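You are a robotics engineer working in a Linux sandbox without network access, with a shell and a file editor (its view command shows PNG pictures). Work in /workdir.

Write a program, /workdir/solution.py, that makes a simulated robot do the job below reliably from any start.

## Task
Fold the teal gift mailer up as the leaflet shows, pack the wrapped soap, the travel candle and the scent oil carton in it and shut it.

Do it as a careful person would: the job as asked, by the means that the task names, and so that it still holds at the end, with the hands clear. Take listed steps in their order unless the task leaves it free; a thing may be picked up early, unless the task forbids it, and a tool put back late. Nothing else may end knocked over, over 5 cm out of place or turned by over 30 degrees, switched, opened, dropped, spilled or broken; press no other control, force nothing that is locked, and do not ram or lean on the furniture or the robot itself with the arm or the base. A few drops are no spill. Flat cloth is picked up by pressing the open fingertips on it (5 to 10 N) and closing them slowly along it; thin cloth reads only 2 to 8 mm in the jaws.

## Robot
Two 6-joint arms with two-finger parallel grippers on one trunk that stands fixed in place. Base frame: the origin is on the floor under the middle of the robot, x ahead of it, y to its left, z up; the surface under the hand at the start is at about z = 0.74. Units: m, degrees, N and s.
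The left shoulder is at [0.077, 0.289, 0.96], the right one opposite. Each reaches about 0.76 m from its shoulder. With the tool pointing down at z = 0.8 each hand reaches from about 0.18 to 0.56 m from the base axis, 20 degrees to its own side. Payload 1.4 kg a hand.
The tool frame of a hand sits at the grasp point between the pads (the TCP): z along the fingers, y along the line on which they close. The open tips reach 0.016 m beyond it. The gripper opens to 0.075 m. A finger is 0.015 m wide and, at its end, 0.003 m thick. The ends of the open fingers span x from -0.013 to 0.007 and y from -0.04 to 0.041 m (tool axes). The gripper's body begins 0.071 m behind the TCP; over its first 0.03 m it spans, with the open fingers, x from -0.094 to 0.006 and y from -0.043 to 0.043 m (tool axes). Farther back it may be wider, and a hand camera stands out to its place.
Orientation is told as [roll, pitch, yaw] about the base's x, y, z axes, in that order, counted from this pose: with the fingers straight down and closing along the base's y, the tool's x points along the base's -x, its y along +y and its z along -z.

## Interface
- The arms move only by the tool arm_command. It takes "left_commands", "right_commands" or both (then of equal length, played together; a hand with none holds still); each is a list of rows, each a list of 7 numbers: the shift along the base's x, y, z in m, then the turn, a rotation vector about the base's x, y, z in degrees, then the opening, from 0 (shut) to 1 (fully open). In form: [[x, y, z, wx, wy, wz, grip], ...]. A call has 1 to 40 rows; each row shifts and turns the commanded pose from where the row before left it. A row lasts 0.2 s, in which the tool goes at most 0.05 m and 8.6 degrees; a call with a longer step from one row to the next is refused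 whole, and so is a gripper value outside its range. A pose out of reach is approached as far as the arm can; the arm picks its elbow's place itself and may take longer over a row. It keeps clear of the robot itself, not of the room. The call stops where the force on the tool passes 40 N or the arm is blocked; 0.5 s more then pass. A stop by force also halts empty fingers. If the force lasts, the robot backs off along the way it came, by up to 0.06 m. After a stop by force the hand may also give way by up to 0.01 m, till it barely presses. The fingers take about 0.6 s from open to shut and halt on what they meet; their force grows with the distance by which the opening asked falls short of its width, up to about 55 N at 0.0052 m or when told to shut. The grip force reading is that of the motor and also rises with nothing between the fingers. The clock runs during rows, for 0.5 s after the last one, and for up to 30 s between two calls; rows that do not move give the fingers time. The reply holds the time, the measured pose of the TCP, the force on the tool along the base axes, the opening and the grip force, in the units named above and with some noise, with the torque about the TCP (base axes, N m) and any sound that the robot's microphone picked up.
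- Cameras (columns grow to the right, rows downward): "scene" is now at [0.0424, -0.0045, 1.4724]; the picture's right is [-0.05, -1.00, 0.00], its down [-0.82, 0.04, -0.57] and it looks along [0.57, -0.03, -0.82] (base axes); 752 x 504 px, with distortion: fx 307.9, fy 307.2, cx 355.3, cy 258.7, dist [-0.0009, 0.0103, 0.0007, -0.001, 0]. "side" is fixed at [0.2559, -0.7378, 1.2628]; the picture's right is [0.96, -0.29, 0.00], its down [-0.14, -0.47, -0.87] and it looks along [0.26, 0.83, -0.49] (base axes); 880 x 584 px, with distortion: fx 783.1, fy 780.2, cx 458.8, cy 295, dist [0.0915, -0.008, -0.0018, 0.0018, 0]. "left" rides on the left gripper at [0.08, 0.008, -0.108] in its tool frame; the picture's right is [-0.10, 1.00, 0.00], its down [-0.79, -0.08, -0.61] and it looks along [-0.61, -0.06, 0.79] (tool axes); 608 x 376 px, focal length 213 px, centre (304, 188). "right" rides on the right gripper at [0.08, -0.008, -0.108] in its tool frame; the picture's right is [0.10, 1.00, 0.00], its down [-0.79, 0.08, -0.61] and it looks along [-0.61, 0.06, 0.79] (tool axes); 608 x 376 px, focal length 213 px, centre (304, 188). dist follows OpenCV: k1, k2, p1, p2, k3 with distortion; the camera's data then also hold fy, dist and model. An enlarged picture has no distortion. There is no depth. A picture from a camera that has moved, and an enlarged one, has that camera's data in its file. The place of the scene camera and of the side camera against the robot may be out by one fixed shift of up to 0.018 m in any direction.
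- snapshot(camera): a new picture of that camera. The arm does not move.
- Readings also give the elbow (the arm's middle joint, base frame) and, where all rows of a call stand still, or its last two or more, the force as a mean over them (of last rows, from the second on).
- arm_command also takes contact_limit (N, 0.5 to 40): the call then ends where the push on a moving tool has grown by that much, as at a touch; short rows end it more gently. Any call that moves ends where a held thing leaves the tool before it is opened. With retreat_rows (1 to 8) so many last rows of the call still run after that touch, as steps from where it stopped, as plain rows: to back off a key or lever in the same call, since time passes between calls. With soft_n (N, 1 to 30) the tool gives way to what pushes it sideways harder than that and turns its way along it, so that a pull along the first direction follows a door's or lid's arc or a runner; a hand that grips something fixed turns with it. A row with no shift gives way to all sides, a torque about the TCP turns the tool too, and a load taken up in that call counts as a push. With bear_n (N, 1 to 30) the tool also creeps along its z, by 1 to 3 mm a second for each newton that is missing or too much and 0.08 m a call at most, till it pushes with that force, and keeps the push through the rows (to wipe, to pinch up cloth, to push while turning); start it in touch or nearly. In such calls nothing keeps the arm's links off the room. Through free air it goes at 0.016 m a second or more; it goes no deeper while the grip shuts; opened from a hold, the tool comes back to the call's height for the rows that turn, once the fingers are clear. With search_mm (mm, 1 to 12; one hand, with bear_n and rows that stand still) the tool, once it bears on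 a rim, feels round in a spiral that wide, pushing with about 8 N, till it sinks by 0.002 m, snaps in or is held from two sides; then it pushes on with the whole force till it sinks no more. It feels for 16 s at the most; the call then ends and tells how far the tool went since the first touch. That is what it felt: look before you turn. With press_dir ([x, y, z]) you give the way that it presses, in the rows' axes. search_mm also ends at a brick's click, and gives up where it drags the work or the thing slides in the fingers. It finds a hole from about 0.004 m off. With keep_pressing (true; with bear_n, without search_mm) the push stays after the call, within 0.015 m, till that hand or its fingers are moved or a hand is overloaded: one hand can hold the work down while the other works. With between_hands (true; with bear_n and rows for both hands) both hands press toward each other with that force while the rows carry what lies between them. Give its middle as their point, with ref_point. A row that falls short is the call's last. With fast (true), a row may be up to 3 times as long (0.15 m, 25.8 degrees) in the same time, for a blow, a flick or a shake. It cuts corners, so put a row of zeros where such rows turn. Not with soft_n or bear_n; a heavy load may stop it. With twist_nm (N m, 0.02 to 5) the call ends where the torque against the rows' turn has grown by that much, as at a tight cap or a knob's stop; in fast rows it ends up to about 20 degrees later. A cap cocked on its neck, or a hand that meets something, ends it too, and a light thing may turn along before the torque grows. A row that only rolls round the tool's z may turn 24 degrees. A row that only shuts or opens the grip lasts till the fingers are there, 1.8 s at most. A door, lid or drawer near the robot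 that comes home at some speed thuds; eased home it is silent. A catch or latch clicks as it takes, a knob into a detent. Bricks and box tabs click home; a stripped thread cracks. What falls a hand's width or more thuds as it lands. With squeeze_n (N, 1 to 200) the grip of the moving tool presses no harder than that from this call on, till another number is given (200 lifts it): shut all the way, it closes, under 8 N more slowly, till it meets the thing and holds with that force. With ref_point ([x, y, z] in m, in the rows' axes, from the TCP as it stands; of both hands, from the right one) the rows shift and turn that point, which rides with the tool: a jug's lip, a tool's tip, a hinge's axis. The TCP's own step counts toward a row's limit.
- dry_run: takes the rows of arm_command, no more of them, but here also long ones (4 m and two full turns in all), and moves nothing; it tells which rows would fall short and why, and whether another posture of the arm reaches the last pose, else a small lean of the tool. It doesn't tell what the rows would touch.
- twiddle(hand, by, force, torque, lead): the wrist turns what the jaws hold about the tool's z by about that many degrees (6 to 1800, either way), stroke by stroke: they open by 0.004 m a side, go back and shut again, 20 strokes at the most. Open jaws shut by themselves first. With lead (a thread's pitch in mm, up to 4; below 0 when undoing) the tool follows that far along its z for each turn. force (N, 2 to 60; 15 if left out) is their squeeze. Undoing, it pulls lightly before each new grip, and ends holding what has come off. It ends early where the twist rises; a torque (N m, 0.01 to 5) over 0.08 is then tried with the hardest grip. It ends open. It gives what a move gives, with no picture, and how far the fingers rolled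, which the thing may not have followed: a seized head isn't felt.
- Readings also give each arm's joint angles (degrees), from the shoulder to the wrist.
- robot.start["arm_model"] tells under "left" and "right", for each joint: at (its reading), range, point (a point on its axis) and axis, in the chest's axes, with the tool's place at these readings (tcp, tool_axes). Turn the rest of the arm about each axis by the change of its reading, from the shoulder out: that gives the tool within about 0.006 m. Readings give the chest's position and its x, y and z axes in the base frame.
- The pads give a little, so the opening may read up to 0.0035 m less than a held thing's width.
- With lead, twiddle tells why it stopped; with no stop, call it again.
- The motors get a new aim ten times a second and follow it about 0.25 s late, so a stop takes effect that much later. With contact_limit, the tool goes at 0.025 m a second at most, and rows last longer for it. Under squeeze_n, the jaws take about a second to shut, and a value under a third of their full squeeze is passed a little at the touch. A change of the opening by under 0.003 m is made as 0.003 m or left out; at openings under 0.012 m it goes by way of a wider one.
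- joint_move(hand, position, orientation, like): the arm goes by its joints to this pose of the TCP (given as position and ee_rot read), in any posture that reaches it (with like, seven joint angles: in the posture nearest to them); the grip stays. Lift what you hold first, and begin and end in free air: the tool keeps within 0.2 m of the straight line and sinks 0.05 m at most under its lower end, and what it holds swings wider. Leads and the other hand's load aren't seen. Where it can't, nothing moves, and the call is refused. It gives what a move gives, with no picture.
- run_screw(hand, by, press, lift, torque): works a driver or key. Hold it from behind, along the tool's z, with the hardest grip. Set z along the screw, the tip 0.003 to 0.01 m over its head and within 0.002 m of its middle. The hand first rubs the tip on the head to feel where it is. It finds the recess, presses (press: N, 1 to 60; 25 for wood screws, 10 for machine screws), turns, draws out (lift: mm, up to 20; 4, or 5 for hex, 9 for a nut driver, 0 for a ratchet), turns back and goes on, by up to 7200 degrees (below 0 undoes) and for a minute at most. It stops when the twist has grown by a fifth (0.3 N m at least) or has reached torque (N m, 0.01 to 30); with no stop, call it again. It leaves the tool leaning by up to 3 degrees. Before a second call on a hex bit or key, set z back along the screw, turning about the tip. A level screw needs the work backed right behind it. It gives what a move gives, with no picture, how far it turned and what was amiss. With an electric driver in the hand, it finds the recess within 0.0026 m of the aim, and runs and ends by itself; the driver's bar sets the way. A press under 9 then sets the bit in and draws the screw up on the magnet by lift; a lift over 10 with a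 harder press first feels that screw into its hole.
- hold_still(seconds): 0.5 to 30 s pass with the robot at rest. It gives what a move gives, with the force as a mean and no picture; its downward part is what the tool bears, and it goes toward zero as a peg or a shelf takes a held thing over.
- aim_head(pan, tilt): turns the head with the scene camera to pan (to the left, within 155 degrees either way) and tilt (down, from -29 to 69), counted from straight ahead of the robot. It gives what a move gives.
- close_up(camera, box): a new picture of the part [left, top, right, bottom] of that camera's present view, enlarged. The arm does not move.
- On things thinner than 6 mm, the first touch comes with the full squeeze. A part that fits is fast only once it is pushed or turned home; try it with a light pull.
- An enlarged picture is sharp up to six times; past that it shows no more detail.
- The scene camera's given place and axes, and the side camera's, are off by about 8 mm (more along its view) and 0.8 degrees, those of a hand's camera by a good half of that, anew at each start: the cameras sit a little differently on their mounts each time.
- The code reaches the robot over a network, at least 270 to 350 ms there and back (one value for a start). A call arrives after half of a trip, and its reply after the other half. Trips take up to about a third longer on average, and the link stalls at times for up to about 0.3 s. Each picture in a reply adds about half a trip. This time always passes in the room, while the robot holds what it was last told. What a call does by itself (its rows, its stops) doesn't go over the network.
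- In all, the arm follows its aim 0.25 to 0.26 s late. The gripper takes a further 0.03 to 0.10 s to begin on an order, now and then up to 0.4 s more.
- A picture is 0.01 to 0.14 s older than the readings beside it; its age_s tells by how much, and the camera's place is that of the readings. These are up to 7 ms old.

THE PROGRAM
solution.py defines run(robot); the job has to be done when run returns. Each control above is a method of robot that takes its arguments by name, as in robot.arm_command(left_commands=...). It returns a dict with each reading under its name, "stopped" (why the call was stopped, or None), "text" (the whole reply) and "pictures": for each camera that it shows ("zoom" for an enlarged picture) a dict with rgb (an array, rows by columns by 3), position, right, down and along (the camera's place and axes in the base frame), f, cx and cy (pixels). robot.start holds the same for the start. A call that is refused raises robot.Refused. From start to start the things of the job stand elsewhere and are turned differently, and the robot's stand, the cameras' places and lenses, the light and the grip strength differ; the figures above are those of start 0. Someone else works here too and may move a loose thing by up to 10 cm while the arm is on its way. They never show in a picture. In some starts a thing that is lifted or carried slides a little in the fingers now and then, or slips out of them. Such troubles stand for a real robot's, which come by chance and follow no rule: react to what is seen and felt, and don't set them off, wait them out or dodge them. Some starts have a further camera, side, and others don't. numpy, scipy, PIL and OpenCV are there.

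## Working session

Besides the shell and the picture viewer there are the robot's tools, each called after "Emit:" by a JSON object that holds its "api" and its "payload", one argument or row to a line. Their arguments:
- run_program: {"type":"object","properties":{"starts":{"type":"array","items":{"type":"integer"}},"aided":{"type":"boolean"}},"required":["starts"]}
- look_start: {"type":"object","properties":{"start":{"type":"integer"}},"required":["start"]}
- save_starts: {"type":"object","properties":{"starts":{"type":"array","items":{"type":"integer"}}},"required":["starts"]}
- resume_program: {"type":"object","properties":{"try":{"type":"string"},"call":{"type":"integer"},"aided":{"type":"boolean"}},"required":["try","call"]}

Start 0 reads:
clock: 0.0
left_position: [0.3152, 0.1149, 0.953]
left_ee_rot: [-0.2, -0.7, -0.1]
left_contact_force: [-0.1, 0.1, 0.4]
left_moment: [0.01, 0.0, 0.03]
left_finger_gap: 0.0749
left_finger_force: 0.0
left_joint angles: [31.8, 17.0, 0.0, 91.0, 71.3, 90.2, 31.7]
left_elbow: [0.1429, 0.249, 1.2119]
right_position: [0.3088, -0.1245, 1.0035]
right_ee_rot: [0.1, 0.3, 0.1]
right_contact_force: [0.2, -0.8, 1.1]
right_moment: [0.0, -0.02, 0.02]
right_finger_gap: 0.0749
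right_finger_force: 0.1
right_joint angles: [30.8, 15.8, 0.0, 81.3, 83.2, 89.8, 30.7]
right_elbow: [0.139, -0.2531, 1.214]
chest position: [0.0001, 0.0001, 0.9599]
chest axes: [[1.0, -0.0002, 0.0], [0.0002, 1.0, 0.0], [0.0, 0.0, 1.0]]
head pan, tilt: [-2.9, 54.9]
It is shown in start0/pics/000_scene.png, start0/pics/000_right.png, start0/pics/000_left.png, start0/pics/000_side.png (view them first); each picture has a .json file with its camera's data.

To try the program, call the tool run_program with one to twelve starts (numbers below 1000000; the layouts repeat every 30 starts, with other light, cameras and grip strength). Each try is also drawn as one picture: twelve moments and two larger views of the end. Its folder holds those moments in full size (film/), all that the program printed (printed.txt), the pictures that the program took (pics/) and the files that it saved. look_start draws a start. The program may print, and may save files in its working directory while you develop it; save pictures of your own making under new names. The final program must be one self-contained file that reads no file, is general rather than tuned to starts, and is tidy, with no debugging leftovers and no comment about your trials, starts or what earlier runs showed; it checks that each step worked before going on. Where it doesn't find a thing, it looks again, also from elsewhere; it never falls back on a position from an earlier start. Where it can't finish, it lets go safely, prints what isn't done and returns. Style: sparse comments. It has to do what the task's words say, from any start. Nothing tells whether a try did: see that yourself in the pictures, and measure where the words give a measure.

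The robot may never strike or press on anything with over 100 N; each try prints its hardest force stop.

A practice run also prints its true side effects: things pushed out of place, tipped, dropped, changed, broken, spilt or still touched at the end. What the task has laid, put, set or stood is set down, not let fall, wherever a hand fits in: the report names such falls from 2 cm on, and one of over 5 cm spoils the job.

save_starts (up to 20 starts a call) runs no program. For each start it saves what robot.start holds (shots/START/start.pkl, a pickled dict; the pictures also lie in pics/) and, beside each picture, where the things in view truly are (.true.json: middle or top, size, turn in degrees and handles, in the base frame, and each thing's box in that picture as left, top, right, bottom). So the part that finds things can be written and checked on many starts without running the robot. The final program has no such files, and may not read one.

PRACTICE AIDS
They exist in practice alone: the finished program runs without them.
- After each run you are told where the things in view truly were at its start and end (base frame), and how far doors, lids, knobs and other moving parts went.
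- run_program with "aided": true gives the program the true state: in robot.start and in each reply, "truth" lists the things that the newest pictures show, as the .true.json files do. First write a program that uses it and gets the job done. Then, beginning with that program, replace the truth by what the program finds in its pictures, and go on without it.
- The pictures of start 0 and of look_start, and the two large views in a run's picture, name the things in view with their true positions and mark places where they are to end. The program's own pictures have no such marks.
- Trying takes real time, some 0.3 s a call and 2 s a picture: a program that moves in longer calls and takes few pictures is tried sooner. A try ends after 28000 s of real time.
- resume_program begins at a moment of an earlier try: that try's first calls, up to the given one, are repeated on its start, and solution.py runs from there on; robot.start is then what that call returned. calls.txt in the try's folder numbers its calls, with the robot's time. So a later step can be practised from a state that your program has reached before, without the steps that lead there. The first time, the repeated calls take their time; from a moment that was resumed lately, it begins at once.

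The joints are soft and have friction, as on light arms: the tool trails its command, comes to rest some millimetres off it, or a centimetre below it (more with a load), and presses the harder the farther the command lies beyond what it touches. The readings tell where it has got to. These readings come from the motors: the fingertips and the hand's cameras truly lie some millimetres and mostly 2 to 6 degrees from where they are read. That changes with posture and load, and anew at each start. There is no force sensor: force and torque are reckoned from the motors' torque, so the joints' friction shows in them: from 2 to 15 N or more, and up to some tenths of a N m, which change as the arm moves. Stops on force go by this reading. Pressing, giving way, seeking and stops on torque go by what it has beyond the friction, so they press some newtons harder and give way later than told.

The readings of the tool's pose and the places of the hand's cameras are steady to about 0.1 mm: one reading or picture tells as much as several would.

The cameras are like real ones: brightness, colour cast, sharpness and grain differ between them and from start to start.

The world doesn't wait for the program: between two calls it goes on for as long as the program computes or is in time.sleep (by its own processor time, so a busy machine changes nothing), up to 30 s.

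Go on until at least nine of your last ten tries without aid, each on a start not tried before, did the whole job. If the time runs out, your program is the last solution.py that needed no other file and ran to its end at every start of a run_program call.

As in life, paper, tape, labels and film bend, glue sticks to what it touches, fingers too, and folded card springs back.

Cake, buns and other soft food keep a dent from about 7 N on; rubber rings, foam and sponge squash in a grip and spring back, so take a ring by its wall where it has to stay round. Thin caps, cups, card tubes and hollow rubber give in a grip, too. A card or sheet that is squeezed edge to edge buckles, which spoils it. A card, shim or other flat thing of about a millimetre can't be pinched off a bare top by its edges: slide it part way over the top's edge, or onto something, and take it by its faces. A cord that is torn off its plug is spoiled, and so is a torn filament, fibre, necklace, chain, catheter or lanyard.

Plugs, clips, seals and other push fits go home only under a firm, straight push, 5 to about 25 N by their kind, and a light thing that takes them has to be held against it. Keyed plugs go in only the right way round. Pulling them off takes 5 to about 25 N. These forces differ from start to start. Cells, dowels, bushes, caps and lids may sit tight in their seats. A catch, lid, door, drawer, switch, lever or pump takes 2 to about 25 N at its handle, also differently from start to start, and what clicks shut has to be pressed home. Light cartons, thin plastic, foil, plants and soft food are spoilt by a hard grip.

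```bash
cd /workdir; ls -laR . | head -50; cat start0/pics/*.json; nproc; free -g; python3 -V
```

```text
.:
total 16
drwxr-xr-x  4 agent agent 4096 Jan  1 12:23 .
drwxr-xr-x 22 root  root  4096 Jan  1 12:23 ..
drwxr-xr-x  2 agent agent 4096 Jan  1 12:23 pics
drwxr-xr-x  3 agent agent 4096 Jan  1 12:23 start0

./pics:
total 8
drwxr-xr-x 2 agent agent 4096 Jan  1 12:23 .
drwxr-xr-x 4 agent agent 4096 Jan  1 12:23 ..

./start0:
total 12
drwxr-xr-x 3 agent agent 4096 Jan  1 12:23 .
drwxr-xr-x 4 agent agent 4096 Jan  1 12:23 ..
drwxr-xr-x 2 agent agent 4096 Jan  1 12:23 pics

./start0/pics:
total 1956
drwxr-xr-x 2 agent agent   4096 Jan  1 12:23 .
drwxr-xr-x 3 agent agent   4096 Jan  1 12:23 ..
-rw-r--r-- 1 agent agent    196 Jan  1  1970 000_left.json
-rw-r--r-- 1 agent agent 340159 Jan  1  1970 000_left.png
-rw-r--r-- 1 agent agent    199 Jan  1  1970 000_right.json
-rw-r--r-- 1 agent agent 313761 Jan  1  1970 000_right.png
-rw-r--r-- 1 agent agent    278 Jan  1  1970 000_scene.json
-rw-r--r-- 1 agent agent 538251 Jan  1  1970 000_scene.png
-rw-r--r-- 1 agent agent    277 Jan  1  1970 000_side.json
-rw-r--r-- 1 agent agent 774402 Jan  1  1970 000_side.png
{"position": [0.2341, 0.1232, 1.0598], "right": [0.1, 0.995, -0.0032], "down": [0.7794, -0.0764, 0.6218], "along": [0.6185, -0.0647, -0.7832], "f": 212.6, "cx": 304.0, "cy": 188.0, "age_s": 0.037}{"position": [0.2293, -0.1328, 1.1109], "right": [-0.0989, 0.9951, 0.0015], "down": [0.7897, 0.0776, 0.6087], "along": [0.6055, 0.0614, -0.7935], "f": 212.6, "cx": 304.0, "cy": 188.0, "age_s": 0.045}{"position": [0.0424, -0.0045, 1.4724], "right": [-0.0515, -0.9987, 0.0], "down": [-0.8173, 0.0422, -0.5746], "along": [0.5739, -0.0296, -0.8184], "f": 307.9, "cx": 355.3, "cy": 258.7, "fy": 307.2, "dist": [-0.0009, 0.0103, 0.0007, -0.001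, 0], "model": "radial", "age_s": 0.045}{"position": [0.2559, -0.7378, 1.2628], "right": [0.9557, -0.2943, 0.0], "down": [-0.1434, -0.4659, -0.8732], "along": [0.2569, 0.8345, -0.4874], "f": 783.1, "cx": 458.8, "cy": 295.0, "fy": 780.2, "dist": [0.0915, -0.008, -0.0018, 0.0018, 0], "model": "radial", "age_s": 0.123}2
               total        used        free      shared  buff/cache   available
Mem:               3           0           3           0           0           3
Swap:              0           0           0
Python 3.13.15
```

View /workdir/start0/pics/000_scene.png

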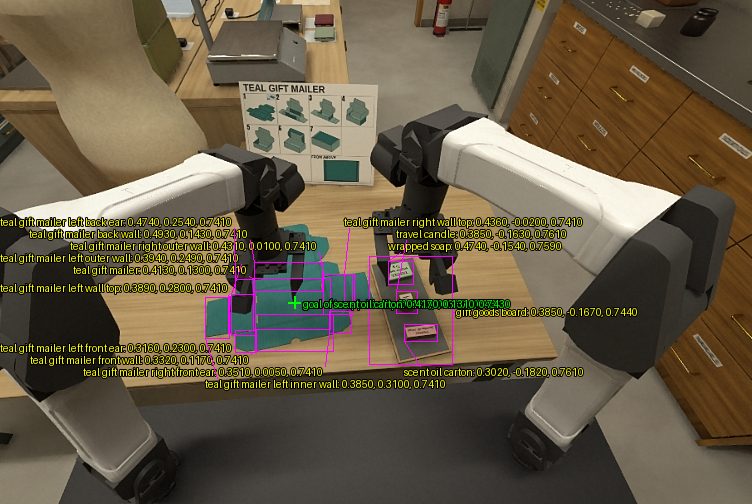

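View /workdir/start0/pics/000_side.png

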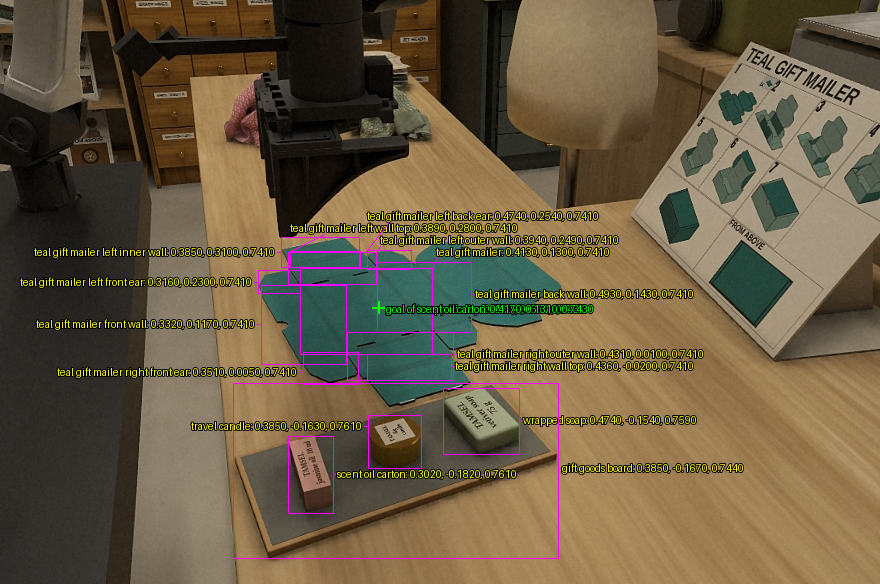

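View /workdir/start0/pics/000_left.png

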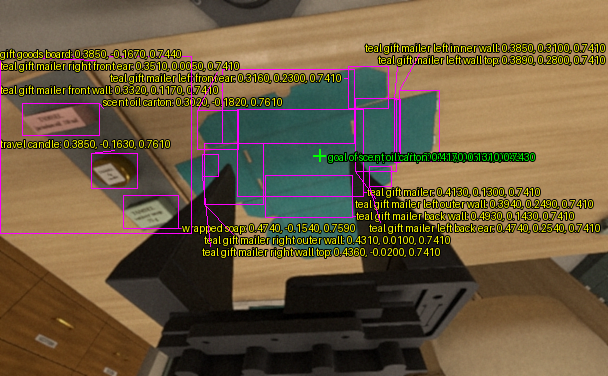

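View /workdir/start0/pics/000_right.png

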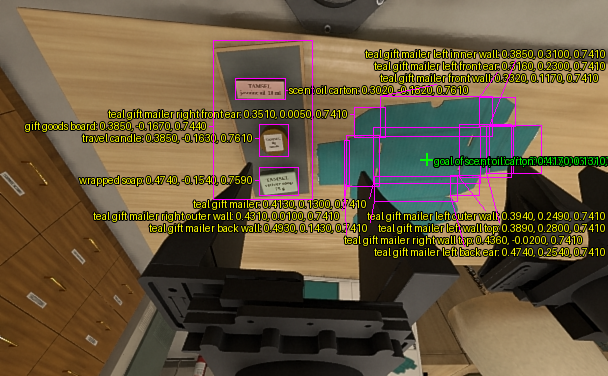

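Emit:
{"api": "save_starts", "payload": {
  "starts": [0,1,2,3,4,5,6,7,8,9,10,11,12,13,14,15,16,17,18,19]
}}

```text
shots/0: start.pkl, pics/000_scene.true.json, pics/000_right.true.json, pics/000_left.true.json, pics/000_side.true.json
shots/1: start.pkl, pics/000_scene.true.json, pics/000_right.true.json, pics/000_left.true.json, pics/000_side.true.json
shots/2: start.pkl, pics/000_scene.true.json, pics/000_right.true.json, pics/000_left.true.json, pics/000_side.true.json
shots/3: start.pkl, pics/000_scene.true.json, pics/000_right.true.json, pics/000_left.true.json, pics/000_side.true.json
shots/4: start.pkl, pics/000_scene.true.json, pics/000_right.true.json, pics/000_left.true.json, pics/000_side.true.json
shots/5: start.pkl, pics/000_scene.true.json, pics/000_right.true.json, pics/000_left.true.json, pics/000_side.true.json
shots/6: start.pkl, pics/000_scene.true.json, pics/000_right.true.json, pics/000_left.true.json, pics/000_side.true.json
shots/7: start.pkl, pics/000_scene.true.json, pics/000_right.true.json, pics/000_left.true.json, pics/000_side.true.json
shots/8: start.pkl, pics/000_scene.true.json, pics/000_right.true.json, pics/000_left.true.json, pics/000_side.true.json
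shots/9: start.pkl, pics/000_scene.true.json, pics/000_right.true.json, pics/000_left.true.json, pics/000_side.true.json
shots/10: start.pkl, pics/000_scene.true.json, pics/000_right.true.json, pics/000_left.true.json, pics/000_side.true.json
shots/11: start.pkl, pics/000_scene.true.json, pics/000_right.true.json, pics/000_left.true.json, pics/000_side.true.json
shots/12: start.pkl, pics/000_scene.true.json, pics/000_right.true.json, pics/000_left.true.json, pics/000_side.true.json
shots/13: start.pkl, pics/000_scene.true.json, pics/000_right.true.json, pics/000_left.true.json, pics/000_side.true.json
shots/14: start.pkl, pics/000_scene.true.json, pics/000_right.true.json, pics/000_left.true.json, pics/000_side.true.json
shots/15: start.pkl, pics/000_scene.true.json, pics/000_right.true.json, pics/000_left.true.json, pics/000_side.true.json
shots/16: start.pkl, pics/000_scene.true.json, pics/000_right.true.json, pics/000_left.true.json, pics/000_side.true.json
shots/17: start.pkl, pics/000_scene.true.json, pics/000_right.true.json, pics/000_left.true.json, pics/000_side.true.json
shots/18: start.pkl, pics/000_scene.true.json, pics/000_right.true.json, pics/000_left.true.json, pics/000_side.true.json
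shots/19: start.pkl, pics/000_scene.true.json, pics/000_right.true.json, pics/000_left.true.json, pics/000_side.true.json
```

Emit:
{"api": "save_starts", "payload": {
  "starts": [20,21,22,23,24,25,26,27,28,29]
}}

```text
shots/20: start.pkl, pics/000_scene.true.json, pics/000_right.true.json, pics/000_left.true.json, pics/000_side.true.json
shots/21: start.pkl, pics/000_scene.true.json, pics/000_right.true.json, pics/000_left.true.json, pics/000_side.true.json
shots/22: start.pkl, pics/000_scene.true.json, pics/000_right.true.json, pics/000_left.true.json, pics/000_side.true.json
shots/23: start.pkl, pics/000_scene.true.json, pics/000_right.true.json, pics/000_left.true.json, pics/000_side.true.json
shots/24: start.pkl, pics/000_scene.true.json, pics/000_right.true.json, pics/000_left.true.json, pics/000_side.true.json
shots/25: start.pkl, pics/000_scene.true.json, pics/000_right.true.json, pics/000_left.true.json, pics/000_side.true.json
shots/26: start.pkl, pics/000_scene.true.json, pics/000_right.true.json, pics/000_left.true.json, pics/000_side.true.json
shots/27: start.pkl, pics/000_scene.true.json, pics/000_right.true.json, pics/000_left.true.json, pics/000_side.true.json
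shots/28: start.pkl, pics/000_scene.true.json, pics/000_right.true.json, pics/000_left.true.json, pics/000_side.true.json
shots/29: start.pkl, pics/000_scene.true.json, pics/000_right.true.json, pics/000_left.true.json, pics/000_side.true.json
```

```bash
cd /workdir; ls shots/0/pics; python3 -c "
import json,pickle
d=json.load(open('shots/0/pics/000_side.true.json'))
print(type(d))
for t in (d if isinstance(d,list) else d.items()): print(t)
s=pickle.load(open('shots/0/start.pkl','rb'))
for k,v in s.items():
    if k!='pictures': print(k,':',v)
print({k:list(v.keys()) for k,v in s['pictures'].items()})
"
```

```text
000_left.json
000_left.png
000_left.true.json
000_right.json
000_right.png
000_right.true.json
000_scene.json
000_scene.png
000_scene.true.json
000_side.json
000_side.png
000_side.true.json
<class 'dict'>
('time_s', 0.0)
('things', [{'name': 'teal gift mailer', 'centre': [0.413, 0.13, 0.741], 'size': [0.186, 0.108, 0.003], 'yaw': -81.0, 'tilt': 0, 'foot_top_z': [0.74, 0.743], 'box': [300, 268, 432, 354]}, {'name': 'wrapped soap', 'centre': [0.474, -0.154, 0.759], 'size': [0.072, 0.048, 0.021], 'yaw': 101.0, 'tilt': 0, 'foot_top_z': [0.749, 0.77], 'box': [443, 388, 519, 454]}, {'name': 'teal gift mailer inside', 'top': [0.417, 0.131, 0.743], 'size': [0.142, 0.081], 'yaw': -81.0}, {'name': 'travel candle', 'centre': [0.385, -0.163, 0.761], 'size': [0.05, 0.05, 0.024], 'yaw': 98.0, 'tilt': 0, 'foot_top_z': [0.749, 0.773], 'box': [368, 415, 421, 468]}, {'name': 'scent oil carton', 'centre': [0.302, -0.182, 0.761], 'size': [0.07, 0.024, 0.024], 'yaw': 93.0, 'tilt': 0, 'foot_top_z': [0.749, 0.773], 'box': [288, 436, 333, 513]}, {'name': 'teal gift mailer front wall', 'centre': [0.332, 0.117, 0.741], 'moves': 'turns', 'axis': [-0.15, 0.99, 0.0], 'pivot': [0.359, 0.122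, 0.741], 'now': 0.0, 'shut_open': [90.0, 0.0], 'box': [261, 285, 346, 364]}, {'name': 'teal gift mailer left front ear', 'centre': [0.316, 0.23, 0.741], 'handles': [[0.317, 0.248, 0.741]], 'moves': 'turns', 'axis': [0.99, 0.15, 0.0], 'pivot': [0.318, 0.206, 0.741], 'now': -0.0, 'shut_open': [90.0, 0.0], 'box': [258, 270, 300, 293]}, {'name': 'teal gift mailer right front ear', 'centre': [0.351, 0.005, 0.741], 'handles': [[0.358, -0.012, 0.741]], 'moves': 'turns', 'axis': [-0.99, -0.15, 0.0], 'pivot': [0.345, 0.028, 0.741], 'now': -0.0, 'shut_open': [90.0, 0.0], 'box': [303, 352, 358, 384]}, {'name': 'teal gift mailer left outer wall', 'centre': [0.394, 0.249, 0.741], 'moves': 'turns', 'axis': [0.99, 0.15, 0.0], 'pivot': [0.398, 0.222, 0.741], 'now': -0.0, 'shut_open': [90.0, 0.0], 'box': [288, 252, 376, 284]}, {'name': 'teal gift mailer right outer wall', 'centre': [0.431, 0.01, 0.741], 'moves': 'turns', 'axis': [-0.99, -0.15, 0.0], 'pivot': [0.427, 0.038, 0.741], 'now': -0.0, 'shut_open': [90.0, 0.0], 'box': [347, 332, 453, 380]}, {'name': 'teal gift mailer left wall top', 'centre': [0.389, 0.28, 0.741], 'moves': 'turns', 'axis': [0.99, 0.15, 0.0], 'pivot': [0.39, 0.276, 0.741], 'now': 0.0, 'shut_open': [90.0, 0.0], 'box': [290, 251, 360, 267]}, {'name': 'gift goods board', 'centre': [0.385, -0.167, 0.744], 'size': [0.13, 0.28, 0.009], 'yaw': 98.0, 'tilt': 0, 'foot_top_z': [0.74, 0.749], 'box': [233, 383, 558, 558]}, {'name': 'teal gift mailer back wall', 'centre': [0.493, 0.143, 0.741], 'moves': 'turns', 'axis': [0.15, -0.99, 0.0], 'pivot': [0.466, 0.138, 0.741], 'now': -0.0, 'shut_open': [90.0, 0.0], 'box': [377, 262, 471, 332]}, {'name': 'teal gift mailer right wall top', 'centre': [0.436, -0.02, 0.741], 'moves': 'turns', 'axis': [-0.99, -0.15, 0.0], 'pivot': [0.436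, -0.017, 0.741], 'now': 0.0, 'shut_open': [90.0, 0.0], 'box': [367, 354, 451, 380]}, {'name': 'teal gift mailer left inner wall', 'centre': [0.385, 0.31, 0.741], 'handles': [[0.382, 0.329, 0.741]], 'moves': 'turns', 'axis': [0.99, 0.15, 0.0], 'pivot': [0.389, 0.283, 0.741], 'now': 0.0, 'shut_open': [90.0, 0.0], 'box': [281, 237, 359, 267]}, {'name': 'teal gift mailer left back ear', 'centre': [0.474, 0.254, 0.741], 'handles': [[0.468, 0.272, 0.741]], 'moves': 'turns', 'axis': [0.99, 0.15, 0.0], 'pivot': [0.48, 0.231, 0.741], 'now': 0.0, 'shut_open': [90.0, 0.0], 'box': [367, 250, 411, 269]}])
stopped : None
text : clock: 0.0
left_position: [0.3152, 0.1149, 0.953]
left_ee_rot: [-0.2, -0.7, -0.1]
left_contact_force: [-0.1, 0.1, 0.4]
left_moment: [0.01, 0.0, 0.03]
left_finger_gap: 0.0749
left_finger_force: 0.0
left_joint angles: [31.8, 17.0, 0.0, 91.0, 71.3, 90.2, 31.7]
left_elbow: [0.1429, 0.249, 1.2119]
right_position: [0.3088, -0.1245, 1.0035]
right_ee_rot: [0.1, 0.3, 0.1]
right_contact_force: [0.2, -0.8, 1.1]
right_moment: [0.0, -0.02, 0.02]
right_finger_gap: 0.0749
right_finger_force: 0.1
right_joint angles: [30.8, 15.8, 0.0, 81.3, 83.2, 89.8, 30.7]
right_elbow: [0.139, -0.2531, 1.214]
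chest position: [0.0001, 0.0001, 0.9599]
chest axes: [[1.0, -0.0002, 0.0], [0.0002, 1.0, 0.0], [0.0, 0.0, 1.0]]
head pan, tilt: [-2.9, 54.9]
clock : 0.0
left_position : [0.3152, 0.1149, 0.953]
left_ee_rot : [-0.2, -0.7, -0.1]
left_contact_force : [-0.1, 0.1, 0.4]
left_moment : [0.01, 0.0, 0.03]
left_finger_gap : 0.0749
left_finger_force : 0.0
left_joint angles : [31.8, 17.0, 0.0, 91.0, 71.3, 90.2, 31.7]
left_elbow : [0.1429, 0.249, 1.2119]
right_position : [0.3088, -0.1245, 1.0035]
right_ee_rot : [0.1, 0.3, 0.1]
right_contact_force : [0.2, -0.8, 1.1]
right_moment : [0.0, -0.02, 0.02]
right_finger_gap : 0.0749
right_finger_force : 0.1
right_joint angles : [30.8, 15.8, 0.0, 81.3, 83.2, 89.8, 30.7]
right_elbow : [0.139, -0.2531, 1.214]
chest position : [0.0001, 0.0001, 0.9599]
chest axes : [[1.0, -0.0002, 0.0], [0.0002, 1.0, 0.0], [0.0, 0.0, 1.0]]
head pan, tilt : [-2.9, 54.9]
arm_model : {'left': {'at': [31.81, 17.02, 0.0, 91.0, 71.29, 90.16, 31.73], 'range': [[-148.0, 173.0], [-88.0, 118.0], [0.0, 0.0], [2.0, 175.0], [-88.0, 88.0], [2.0, 178.0], [-118.0, 118.0]], 'point': [[0.06, 0.3, -0.0409], [0.077, 0.2894, 0.0], [0.077, 0.2894, 0.0], [0.1427, 0.2487, 0.2524], [0.3564, 0.1161, 0.2337], [0.3908, 0.0949, 0.1601], [0.3576, 0.1156, 0.1244]], 'axis': [[0.0, 0.0, -1.0], [0.527, 0.8498, 0.0], [0.0, 0.0, 0.0], [0.527, 0.8498, 0.0], [0.527, 0.8498, 0.0], [0.8498, -0.527, 0.0118], [-0.0115, 0.0038, 0.9999]], 'slides': [False, False, False, False, False, False, False], 'tcp': [0.3151, 0.1151, -0.0071], 'tool_axes': [[-0.9999, 0.0014, -0.0115], [0.0014, 1.0, -0.0038], [0.0115, -0.0038, -0.9999]]}, 'right': {'at': [30.85, 15.76, 0.0, 81.26, 83.17, 89.79, 30.72], 'range': [[-148.0, 173.0], [-88.0, 118.0], [0.0, 0.0], [2.0, 175.0], [-88.0, 88.0], [2.0, 178.0], [-118.0, 118.0]], 'point':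 [[0.06, -0.3, -0.0409], [0.0772, -0.2897, 0.0], [0.0772, -0.2897, 0.0], [0.1387, -0.253, 0.2541], [0.3538, -0.1245, 0.2837], [0.3875, -0.1044, 0.2096], [0.3534, -0.1246, 0.1744]], 'axis': [[0.0, 0.0, 1.0], [-0.5127, 0.8585, 0.0], [0.0, 0.0, 0.0], [-0.5127, 0.8585, 0.0], [-0.5127, 0.8585, 0.0], [-0.8585, -0.5127, 0.0032], [-0.0047, 0.0015, -1.0]], 'slides': [False, False, False, False, False, False, False], 'tcp': [0.3088, -0.1245, 0.0436], 'tool_axes': [[-1.0, -0.0022, 0.0047], [-0.0022, 1.0, 0.0015], [-0.0047, 0.0015, -1.0]]}}
{'scene': ['position', 'right', 'down', 'along', 'f', 'cx', 'cy', 'fy', 'dist', 'model', 'age_s', 'rgb'], 'right': ['position', 'right', 'down', 'along', 'f', 'cx', 'cy', 'age_s', 'rgb'], 'left': ['position', 'right', 'down', 'along', 'f', 'cx', 'cy', 'age_s', 'rgb'], 'side': ['position', 'right', 'down', 'along', 'f', 'cx', 'cy', 'fy', 'dist', 'model', 'age_s', 'rgb']}
```

```bash
cd /workdir; cat > tl.py <<'E'
import json,glob,pickle
def things(s):
    d={}
    for f in glob.glob(f'shots/{s}/pics/*.true.json'):
        for t in json.load(open(f))['things']:
            d[t['name']]=t
    return d
E
python3 -c "
from tl import *
d=things(0)
for k,t in d.items():
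    t=dict(t);t.pop('box',0);print(t)
print()
for s in range(30):
    d=things(s)
    st=pickle.load(open(f'shots/{s}/start.pkl','rb'))
    print(s,list(st['pictures']))
    for k,t in d.items():
        if 'size' in t: print('    ',k,t.get('centre',t.get('top')),t['size'],t['yaw'])
"
```

```text
{'name': 'teal gift mailer', 'centre': [0.413, 0.13, 0.741], 'size': [0.186, 0.108, 0.003], 'yaw': -81.0, 'tilt': 0, 'foot_top_z': [0.74, 0.743]}
{'name': 'wrapped soap', 'centre': [0.474, -0.154, 0.759], 'size': [0.072, 0.048, 0.021], 'yaw': 101.0, 'tilt': 0, 'foot_top_z': [0.749, 0.77]}
{'name': 'teal gift mailer inside', 'top': [0.417, 0.131, 0.743], 'size': [0.142, 0.081], 'yaw': -81.0}
{'name': 'travel candle', 'centre': [0.385, -0.163, 0.761], 'size': [0.05, 0.05, 0.024], 'yaw': 98.0, 'tilt': 0, 'foot_top_z': [0.749, 0.773]}
{'name': 'scent oil carton', 'centre': [0.302, -0.182, 0.761], 'size': [0.07, 0.024, 0.024], 'yaw': 93.0, 'tilt': 0, 'foot_top_z': [0.749, 0.773]}
{'name': 'teal gift mailer front wall', 'centre': [0.332, 0.117, 0.741], 'moves': 'turns', 'axis': [-0.15, 0.99, 0.0], 'pivot': [0.359, 0.122, 0.741], 'now': 0.0, 'shut_open': [90.0, 0.0]}
{'name': 'teal gift mailer left front ear', 'centre': [0.316, 0.23, 0.741], 'handles': [[0.317, 0.248, 0.741]], 'moves': 'turns', 'axis': [0.99, 0.15, 0.0], 'pivot': [0.318, 0.206, 0.741], 'now': -0.0, 'shut_open': [90.0, 0.0]}
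{'name': 'teal gift mailer right front ear', 'centre': [0.351, 0.005, 0.741], 'handles': [[0.358, -0.012, 0.741]], 'moves': 'turns', 'axis': [-0.99, -0.15, 0.0], 'pivot': [0.345, 0.028, 0.741], 'now': -0.0, 'shut_open': [90.0, 0.0]}
{'name': 'teal gift mailer left outer wall', 'centre': [0.394, 0.249, 0.741], 'moves': 'turns', 'axis': [0.99, 0.15, 0.0], 'pivot': [0.398, 0.222, 0.741], 'now': -0.0, 'shut_open': [90.0, 0.0]}
{'name': 'teal gift mailer right outer wall', 'centre': [0.431, 0.01, 0.741], 'moves': 'turns', 'axis': [-0.99, -0.15, 0.0], 'pivot': [0.427, 0.038, 0.741], 'now': -0.0, 'shut_open': [90.0, 0.0]}
{'name': 'teal gift mailer left wall top', 'centre': [0.389, 0.28, 0.741], 'moves': 'turns', 'axis': [0.99, 0.15, 0.0], 'pivot': [0.39, 0.276, 0.741], 'now': 0.0, 'shut_open': [90.0, 0.0]}
{'name': 'gift goods board', 'centre': [0.385, -0.167, 0.744], 'size': [0.13, 0.28, 0.009], 'yaw': 98.0, 'tilt': 0, 'foot_top_z': [0.74, 0.749]}
{'name': 'teal gift mailer back wall', 'centre': [0.493, 0.143, 0.741], 'moves': 'turns', 'axis': [0.15, -0.99, 0.0], 'pivot': [0.466, 0.138, 0.741], 'now': -0.0, 'shut_open': [90.0, 0.0]}
{'name': 'teal gift mailer right wall top', 'centre': [0.436, -0.02, 0.741], 'moves': 'turns', 'axis': [-0.99, -0.15, 0.0], 'pivot': [0.436, -0.017, 0.741], 'now': 0.0, 'shut_open': [90.0, 0.0]}
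{'name': 'teal gift mailer left inner wall', 'centre': [0.385, 0.31, 0.741], 'handles': [[0.382, 0.329, 0.741]], 'moves': 'turns', 'axis': [0.99, 0.15, 0.0], 'pivot': [0.389, 0.283, 0.741], 'now': 0.0, 'shut_open': [90.0, 0.0]}
{'name': 'teal gift mailer left back ear', 'centre': [0.474, 0.254, 0.741], 'handles': [[0.468, 0.272, 0.741]], 'moves': 'turns', 'axis': [0.99, 0.15, 0.0], 'pivot': [0.48, 0.231, 0.741], 'now': 0.0, 'shut_open': [90.0, 0.0]}

0 ['scene', 'right', 'left', 'side']
     teal gift mailer [0.413, 0.13, 0.741] [0.186, 0.108, 0.003] -81.0
     wrapped soap [0.474, -0.154, 0.759] [0.072, 0.048, 0.021] 101.0
     teal gift mailer inside [0.417, 0.131, 0.743] [0.142, 0.081] -81.0
     travel candle [0.385, -0.163, 0.761] [0.05, 0.05, 0.024] 98.0
     scent oil carton [0.302, -0.182, 0.761] [0.07, 0.024, 0.024] 93.0
     gift goods board [0.385, -0.167, 0.744] [0.13, 0.28, 0.009] 98.0
1 ['scene', 'right', 'left', 'side']
     teal gift mailer [0.485, 0.069, 0.741] [0.186, 0.108, 0.003] -86.0
     wrapped soap [0.397, -0.226, 0.759] [0.072, 0.048, 0.021] -85.0
     teal gift mailer inside [0.489, 0.069, 0.743] [0.142, 0.081] -86.0
     travel candle [0.487, -0.227, 0.761] [0.05, 0.05, 0.024] -88.0
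     scent oil carton [0.572, -0.217, 0.761] [0.07, 0.024, 0.024] -93.0
2 ['scene', 'right', 'left', 'side']
     teal gift mailer [0.455, 0.201, 0.741] [0.186, 0.108, 0.003] -97.0
     wrapped soap [0.475, -0.156, 0.759] [0.072, 0.048, 0.021] -35.0
     teal gift mailer inside [0.459, 0.2, 0.743] [0.142, 0.081] -97.0
     travel candle [0.534, -0.087, 0.761] [0.05, 0.05, 0.024] -38.0
     scent oil carton [0.581, -0.016, 0.761] [0.07, 0.024, 0.024] -43.0
3 ['scene', 'right', 'left', 'side']
     teal gift mailer [0.424, 0.196, 0.741] [0.186, 0.108, 0.003] -98.0
     wrapped soap [0.323, -0.21, 0.759] [0.072, 0.048, 0.021] -77.0
     teal gift mailer inside [0.428, 0.195, 0.743] [0.142, 0.081] -98.0
     travel candle [0.413, -0.198, 0.761] [0.05, 0.05, 0.024] -80.0
     scent oil carton [0.495, -0.176, 0.761] [0.07, 0.024, 0.024] -85.0
4 ['scene', 'right', 'left', 'side']
     teal gift mailer [0.416, 0.211, 0.741] [0.186, 0.108, 0.003] -66.0
     wrapped soap [0.48, -0.061, 0.759] [0.072, 0.048, 0.021] -161.0
     teal gift mailer inside [0.42, 0.212, 0.743] [0.142, 0.081] -66.0
     travel candle [0.502, -0.149, 0.761] [0.05, 0.05, 0.024] -164.0
     scent oil carton [0.533, -0.228, 0.761] [0.07, 0.024, 0.024] -169.0
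5 ['scene', 'right', 'left', 'side']
     teal gift mailer [0.387, 0.163, 0.741] [0.186, 0.108, 0.003] -53.0
     wrapped soap [0.411, -0.265, 0.759] [0.072, 0.048, 0.021] -11.0
     teal gift mailer inside [0.39, 0.166, 0.743] [0.142, 0.081] -53.0
     travel candle [0.437, -0.179, 0.761] [0.05, 0.05, 0.024] -14.0
     scent oil carton [0.451, -0.095, 0.761] [0.07, 0.024, 0.024] -19.0
6 ['scene', 'right', 'left', 'side']
     teal gift mailer [0.383, 0.332, 0.741] [0.186, 0.108, 0.003] -63.0
     wrapped soap [0.345, -0.182, 0.759] [0.072, 0.048, 0.021] -21.0
     teal gift mailer inside [0.387, 0.334, 0.743] [0.142, 0.081] -63.0
     travel candle [0.384, -0.101, 0.761] [0.05, 0.05, 0.024] -24.0
     scent oil carton [0.412, -0.02, 0.761] [0.07, 0.024, 0.024] -29.0
7 ['scene', 'right', 'left', 'side']
     teal gift mailer [0.413, 0.17, 0.741] [0.186, 0.108, 0.003] -123.0
     wrapped soap [0.554, -0.14, 0.759] [0.072, 0.048, 0.021] 137.0
     teal gift mailer inside [0.417, 0.168, 0.743] [0.142, 0.081] -123.0
     travel candle [0.486, -0.199, 0.761] [0.05, 0.05, 0.024] 134.0
     scent oil carton [0.43, -0.263, 0.761] [0.07, 0.024, 0.024] 129.0
     gift goods board [0.489, -0.202, 0.744] [0.13, 0.28, 0.009] 134.0
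8 ['scene', 'right', 'left', 'side']
     teal gift mailer [0.454, 0.151, 0.741] [0.186, 0.108, 0.003] -71.0
     wrapped soap [0.524, -0.142, 0.759] [0.072, 0.048, 0.021] -63.0
     teal gift mailer inside [0.458, 0.152, 0.743] [0.142, 0.081] -71.0
     travel candle [0.607, -0.108, 0.761] [0.05, 0.05, 0.024] -66.0
     scent oil carton [0.682, -0.066, 0.761] [0.07, 0.024, 0.024] -71.0
9 ['scene', 'right', 'left', 'side']
     teal gift mailer [0.437, 0.034, 0.741] [0.186, 0.108, 0.003] -137.0
     wrapped soap [0.315, -0.282, 0.759] [0.072, 0.048, 0.021] -102.0
     teal gift mailer inside [0.44, 0.031, 0.743] [0.142, 0.081] -137.0
     travel candle [0.401, -0.309, 0.761] [0.05, 0.05, 0.024] -105.0
     scent oil carton [0.485, -0.324, 0.761] [0.07, 0.024, 0.024] -110.0
     gift goods board [0.402, -0.305, 0.744] [0.13, 0.28, 0.009] -105.0
10 ['scene', 'right', 'left', 'side']
     teal gift mailer [0.322, 0.096, 0.741] [0.186, 0.108, 0.003] -50.0
     wrapped soap [0.399, -0.338, 0.759] [0.072, 0.048, 0.021] 22.0
     teal gift mailer inside [0.325, 0.099, 0.743] [0.142, 0.081] -50.0
     travel candle [0.373, -0.252, 0.761] [0.05, 0.05, 0.024] 19.0
     scent oil carton [0.339, -0.174, 0.761] [0.07, 0.024, 0.024] 14.0
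     gift goods board [0.37, -0.253, 0.744] [0.13, 0.28, 0.009] 19.0
11 ['scene', 'right', 'left', 'side']
     teal gift mailer [0.363, 0.286, 0.741] [0.186, 0.108, 0.003] -64.0
     wrapped soap [0.519, -0.092, 0.759] [0.072, 0.048, 0.021] 105.0
     teal gift mailer inside [0.367, 0.288, 0.743] [0.142, 0.081] -64.0
     travel candle [0.43, -0.107, 0.761] [0.05, 0.05, 0.024] 102.0
     scent oil carton [0.348, -0.132, 0.761] [0.07, 0.024, 0.024] 97.0
12 ['scene', 'right', 'left', 'side']
     teal gift mailer [0.502, 0.259, 0.741] [0.186, 0.108, 0.003] -84.0
     wrapped soap [0.529, -0.028, 0.759] [0.072, 0.048, 0.021] -139.0
     teal gift mailer inside [0.506, 0.259, 0.743] [0.142, 0.081] -84.0
     travel candle [0.581, -0.102, 0.761] [0.05, 0.05, 0.024] -142.0
     scent oil carton [0.639, -0.164, 0.761] [0.07, 0.024, 0.024] -147.0
13 ['scene', 'right', 'left', 'side']
     teal gift mailer [0.455, 0.121, 0.741] [0.186, 0.108, 0.003] -61.0
     wrapped soap [0.646, -0.224, 0.759] [0.072, 0.048, 0.021] 114.0
     teal gift mailer inside [0.459, 0.123, 0.743] [0.142, 0.081] -61.0
     travel candle [0.56, -0.252, 0.761] [0.05, 0.05, 0.024] 111.0
     scent oil carton [0.483, -0.288, 0.761] [0.07, 0.024, 0.024] 106.0
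14 ['scene', 'right', 'left', 'side']
     teal gift mailer [0.284, 0.31, 0.741] [0.186, 0.108, 0.003] -82.0
     wrapped soap [0.442, -0.076, 0.759] [0.072, 0.048, 0.021] 136.0
     teal gift mailer inside [0.287, 0.31, 0.743] [0.142, 0.081] -82.0
     travel candle [0.374, -0.135, 0.761] [0.05, 0.05, 0.024] 133.0
     scent oil carton [0.317, -0.198, 0.761] [0.07, 0.024, 0.024] 128.0
     gift goods board [0.377, -0.138, 0.744] [0.13, 0.28, 0.009] 133.0
15 ['scene', 'right', 'left', 'side']
     teal gift mailer [0.451, 0.075, 0.741] [0.186, 0.108, 0.003] -51.0
     wrapped soap [0.499, -0.248, 0.759] [0.072, 0.048, 0.021] -85.0
     teal gift mailer inside [0.454, 0.078, 0.743] [0.142, 0.081] -51.0
     travel candle [0.589, -0.248, 0.761] [0.05, 0.05, 0.024] -88.0
     scent oil carton [0.673, -0.238, 0.761] [0.07, 0.024, 0.024] -93.0
     gift goods board [0.588, -0.244, 0.744] [0.13, 0.28, 0.009] -88.0
16 ['scene', 'right', 'left', 'side']
     teal gift mailer [0.33, 0.225, 0.741] [0.186, 0.108, 0.003] -98.0
     wrapped soap [0.274, -0.272, 0.759] [0.072, 0.048, 0.021] -13.0
     teal gift mailer inside [0.334, 0.224, 0.743] [0.142, 0.081] -98.0
     travel candle [0.303, -0.187, 0.761] [0.05, 0.05, 0.024] -16.0
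     scent oil carton [0.32, -0.103, 0.761] [0.07, 0.024, 0.024] -21.0
     gift goods board [0.299, -0.186, 0.744] [0.13, 0.28, 0.009] -16.0
17 ['scene', 'right', 'left', 'side']
     teal gift mailer [0.478, 0.293, 0.741] [0.186, 0.108, 0.003] -77.0
     wrapped soap [0.421, -0.127, 0.759] [0.072, 0.048, 0.021] -79.0
     teal gift mailer inside [0.482, 0.294, 0.743] [0.142, 0.081] -77.0
     travel candle [0.51, -0.118, 0.761] [0.05, 0.05, 0.024] -82.0
     scent oil carton [0.594, -0.1, 0.761] [0.07, 0.024, 0.024] -87.0
18 ['scene', 'right', 'left', 'side']
     teal gift mailer [0.465, 0.105, 0.741] [0.186, 0.108, 0.003] -91.0
     wrapped soap [0.487, -0.183, 0.759] [0.072, 0.048, 0.021] -82.0
     teal gift mailer inside [0.469, 0.105, 0.743] [0.142, 0.081] -91.0
     travel candle [0.577, -0.18, 0.761] [0.05, 0.05, 0.024] -85.0
     scent oil carton [0.661, -0.167, 0.761] [0.07, 0.024, 0.024] -90.0
19 ['scene', 'right', 'left', 'side']
     teal gift mailer [0.44, 0.225, 0.741] [0.186, 0.108, 0.003] -78.0
     wrapped soap [0.534, -0.101, 0.759] [0.072, 0.048, 0.021] 95.0
     teal gift mailer inside [0.443, 0.226, 0.743] [0.142, 0.081] -78.0
     travel candle [0.444, -0.1, 0.761] [0.05, 0.05, 0.024] 92.0
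     scent oil carton [0.359, -0.109, 0.761] [0.07, 0.024, 0.024] 87.0
     gift goods board [0.444, -0.104, 0.744] [0.13, 0.28, 0.009] 92.0
20 ['scene', 'right', 'left', 'side']
     teal gift mailer [0.504, 0.196, 0.741] [0.186, 0.108, 0.003] -102.0
     wrapped soap [0.586, -0.151, 0.759] [0.072, 0.048, 0.021] 107.0
     teal gift mailer inside [0.508, 0.195, 0.743] [0.142, 0.081] -102.0
     travel candle [0.498, -0.168, 0.761] [0.05, 0.05, 0.024] 104.0
     scent oil carton [0.417, -0.195, 0.761] [0.07, 0.024, 0.024] 99.0
21 ['scene', 'right', 'left', 'side']
     teal gift mailer [0.366, 0.277, 0.741] [0.186, 0.108, 0.003] -103.0
     wrapped soap [0.323, -0.123, 0.759] [0.072, 0.048, 0.021] -90.0
     teal gift mailer inside [0.37, 0.276, 0.743] [0.142, 0.081] -103.0
     travel candle [0.413, -0.132, 0.761] [0.05, 0.05, 0.024] -93.0
     scent oil carton [0.498, -0.128, 0.761] [0.07, 0.024, 0.024] -98.0
22 ['scene', 'right', 'left', 'side']
     teal gift mailer [0.344, 0.07, 0.741] [0.186, 0.108, 0.003] -110.0
     wrapped soap [0.383, -0.232, 0.759] [0.072, 0.048, 0.021] -131.0
     teal gift mailer inside [0.348, 0.068, 0.743] [0.142, 0.081] -110.0
     travel candle [0.445, -0.297, 0.761] [0.05, 0.05, 0.024] -134.0
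     scent oil carton [0.511, -0.351, 0.761] [0.07, 0.024, 0.024] -139.0
     gift goods board [0.448, -0.294, 0.744] [0.13, 0.28, 0.009] -134.0
23 ['scene', 'right', 'left', 'side']
     teal gift mailer [0.307, 0.221, 0.741] [0.186, 0.108, 0.003] -122.0
     wrapped soap [0.464, -0.151, 0.759] [0.072, 0.048, 0.021] 97.0
     teal gift mailer inside [0.31, 0.219, 0.743] [0.142, 0.081] -122.0
     travel candle [0.374, -0.152, 0.761] [0.05, 0.05, 0.024] 94.0
     scent oil carton [0.29, -0.165, 0.761] [0.07, 0.024, 0.024] 89.0
     gift goods board [0.375, -0.156, 0.744] [0.13, 0.28, 0.009] 94.0
24 ['scene', 'right', 'left', 'side']
     teal gift mailer [0.406, 0.238, 0.741] [0.186, 0.108, 0.003] -116.0
     wrapped soap [0.376, -0.257, 0.759] [0.072, 0.048, 0.021] -26.0
     teal gift mailer inside [0.41, 0.236, 0.743] [0.142, 0.081] -116.0
     travel candle [0.423, -0.18, 0.761] [0.05, 0.05, 0.024] -29.0
     scent oil carton [0.458, -0.103, 0.761] [0.07, 0.024, 0.024] -34.0
25 ['scene', 'right', 'left', 'side']
     teal gift mailer [0.447, 0.223, 0.741] [0.186, 0.108, 0.003] -99.0
     wrapped soap [0.528, -0.04, 0.759] [0.072, 0.048, 0.021] -153.0
     teal gift mailer inside [0.451, 0.222, 0.743] [0.142, 0.081] -99.0
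     travel candle [0.562, -0.123, 0.761] [0.05, 0.05, 0.024] -156.0
     scent oil carton [0.603, -0.198, 0.761] [0.07, 0.024, 0.024] -161.0
26 ['scene', 'right', 'left', 'side']
     teal gift mailer [0.334, 0.128, 0.741] [0.186, 0.108, 0.003] -126.0
     wrapped soap [0.279, -0.395, 0.759] [0.072, 0.048, 0.021] 5.0
     teal gift mailer inside [0.337, 0.126, 0.743] [0.142, 0.081] -126.0
     travel candle [0.28, -0.305, 0.761] [0.05, 0.05, 0.024] 2.0
     scent oil carton [0.27, -0.22, 0.761] [0.07, 0.024, 0.024] -3.0
     gift goods board [0.276, -0.305, 0.744] [0.13, 0.28, 0.009] 2.0
27 ['scene', 'right', 'left', 'side']
     teal gift mailer [0.414, 0.242, 0.741] [0.186, 0.108, 0.003] -69.0
     wrapped soap [0.487, -0.105, 0.759] [0.072, 0.048, 0.021] -62.0
     teal gift mailer inside [0.417, 0.243, 0.743] [0.142, 0.081] -69.0
     travel candle [0.57, -0.071, 0.761] [0.05, 0.05, 0.024] -65.0
     scent oil carton [0.645, -0.029, 0.761] [0.07, 0.024, 0.024] -70.0
28 ['scene', 'right', 'left', 'side']
     teal gift mailer [0.442, 0.096, 0.741] [0.186, 0.108, 0.003] -74.0
     wrapped soap [0.471, -0.308, 0.759] [0.072, 0.048, 0.021] -39.0
     teal gift mailer inside [0.445, 0.097, 0.743] [0.142, 0.081] -74.0
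     travel candle [0.534, -0.244, 0.761] [0.05, 0.05, 0.024] -42.0
     scent oil carton [0.586, -0.176, 0.761] [0.07, 0.024, 0.024] -47.0
29 ['scene', 'right', 'left', 'side']
     teal gift mailer [0.396, 0.158, 0.741] [0.186, 0.108, 0.003] -119.0
     wrapped soap [0.657, -0.16, 0.759] [0.072, 0.048, 0.021] 86.0
     teal gift mailer inside [0.399, 0.156, 0.743] [0.142, 0.081] -119.0
     travel candle [0.568, -0.145, 0.761] [0.05, 0.05, 0.024] 83.0
     scent oil carton [0.483, -0.142, 0.761] [0.07, 0.024, 0.024] 78.0
     gift goods board [0.568, -0.149, 0.744] [0.13, 0.28, 0.009] 83.0
```

View /workdir/shots/0/pics/000_side.png

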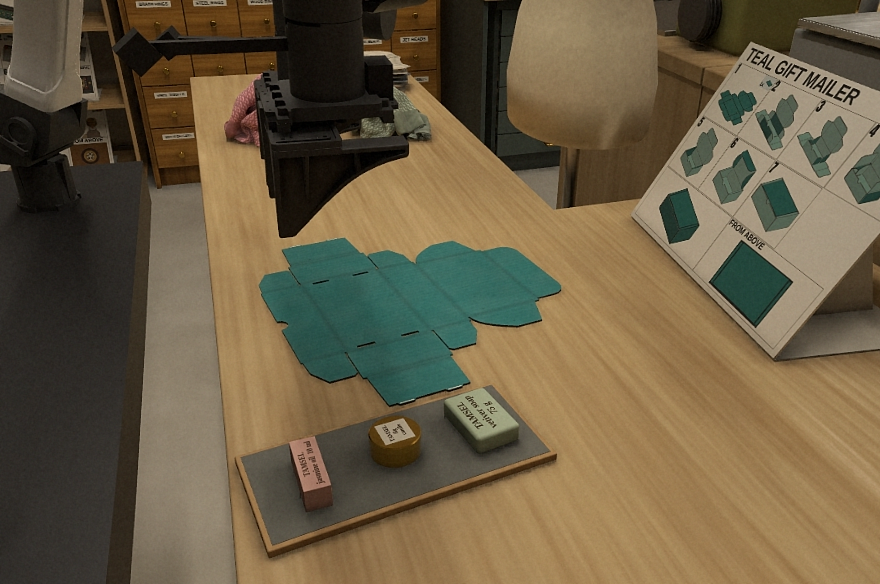

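```bash
cd /workdir; cat > solution.py <<'E'
import numpy as np, json
def run(robot):
    s=robot.start
    print(json.dumps(s.get('truth'),indent=0)[:200])
    r=robot.arm_command(left_commands=[[-0.005,0.03,0.01,0,0,0,1]]*10, right_commands=[[-0.005,-0.03,0.01,0,0,0,1]]*10)
    print(r['text']); print(list(r.keys()), list(r['pictures']))
    r=robot.snapshot(camera='scene')
    for t in r['truth'] if isinstance(r['truth'],list) else r['truth']['things']: print(t)
    robot.close_up(camera='scene',box=[230,75,385,190])
    robot.close_up(camera='scene',box=[238,92,310,155])
    robot.close_up(camera='scene',box=[305,92,380,155])
    robot.close_up(camera='scene',box=[190,200,390,370])
    robot.close_up(camera='side',box=[240,220,580,420])
    robot.close_up(camera='side',box=[640,40,880,260])
    r=robot.snapshot(camera='left')
    print(r['text'])
E
```

```text
(no output)
```

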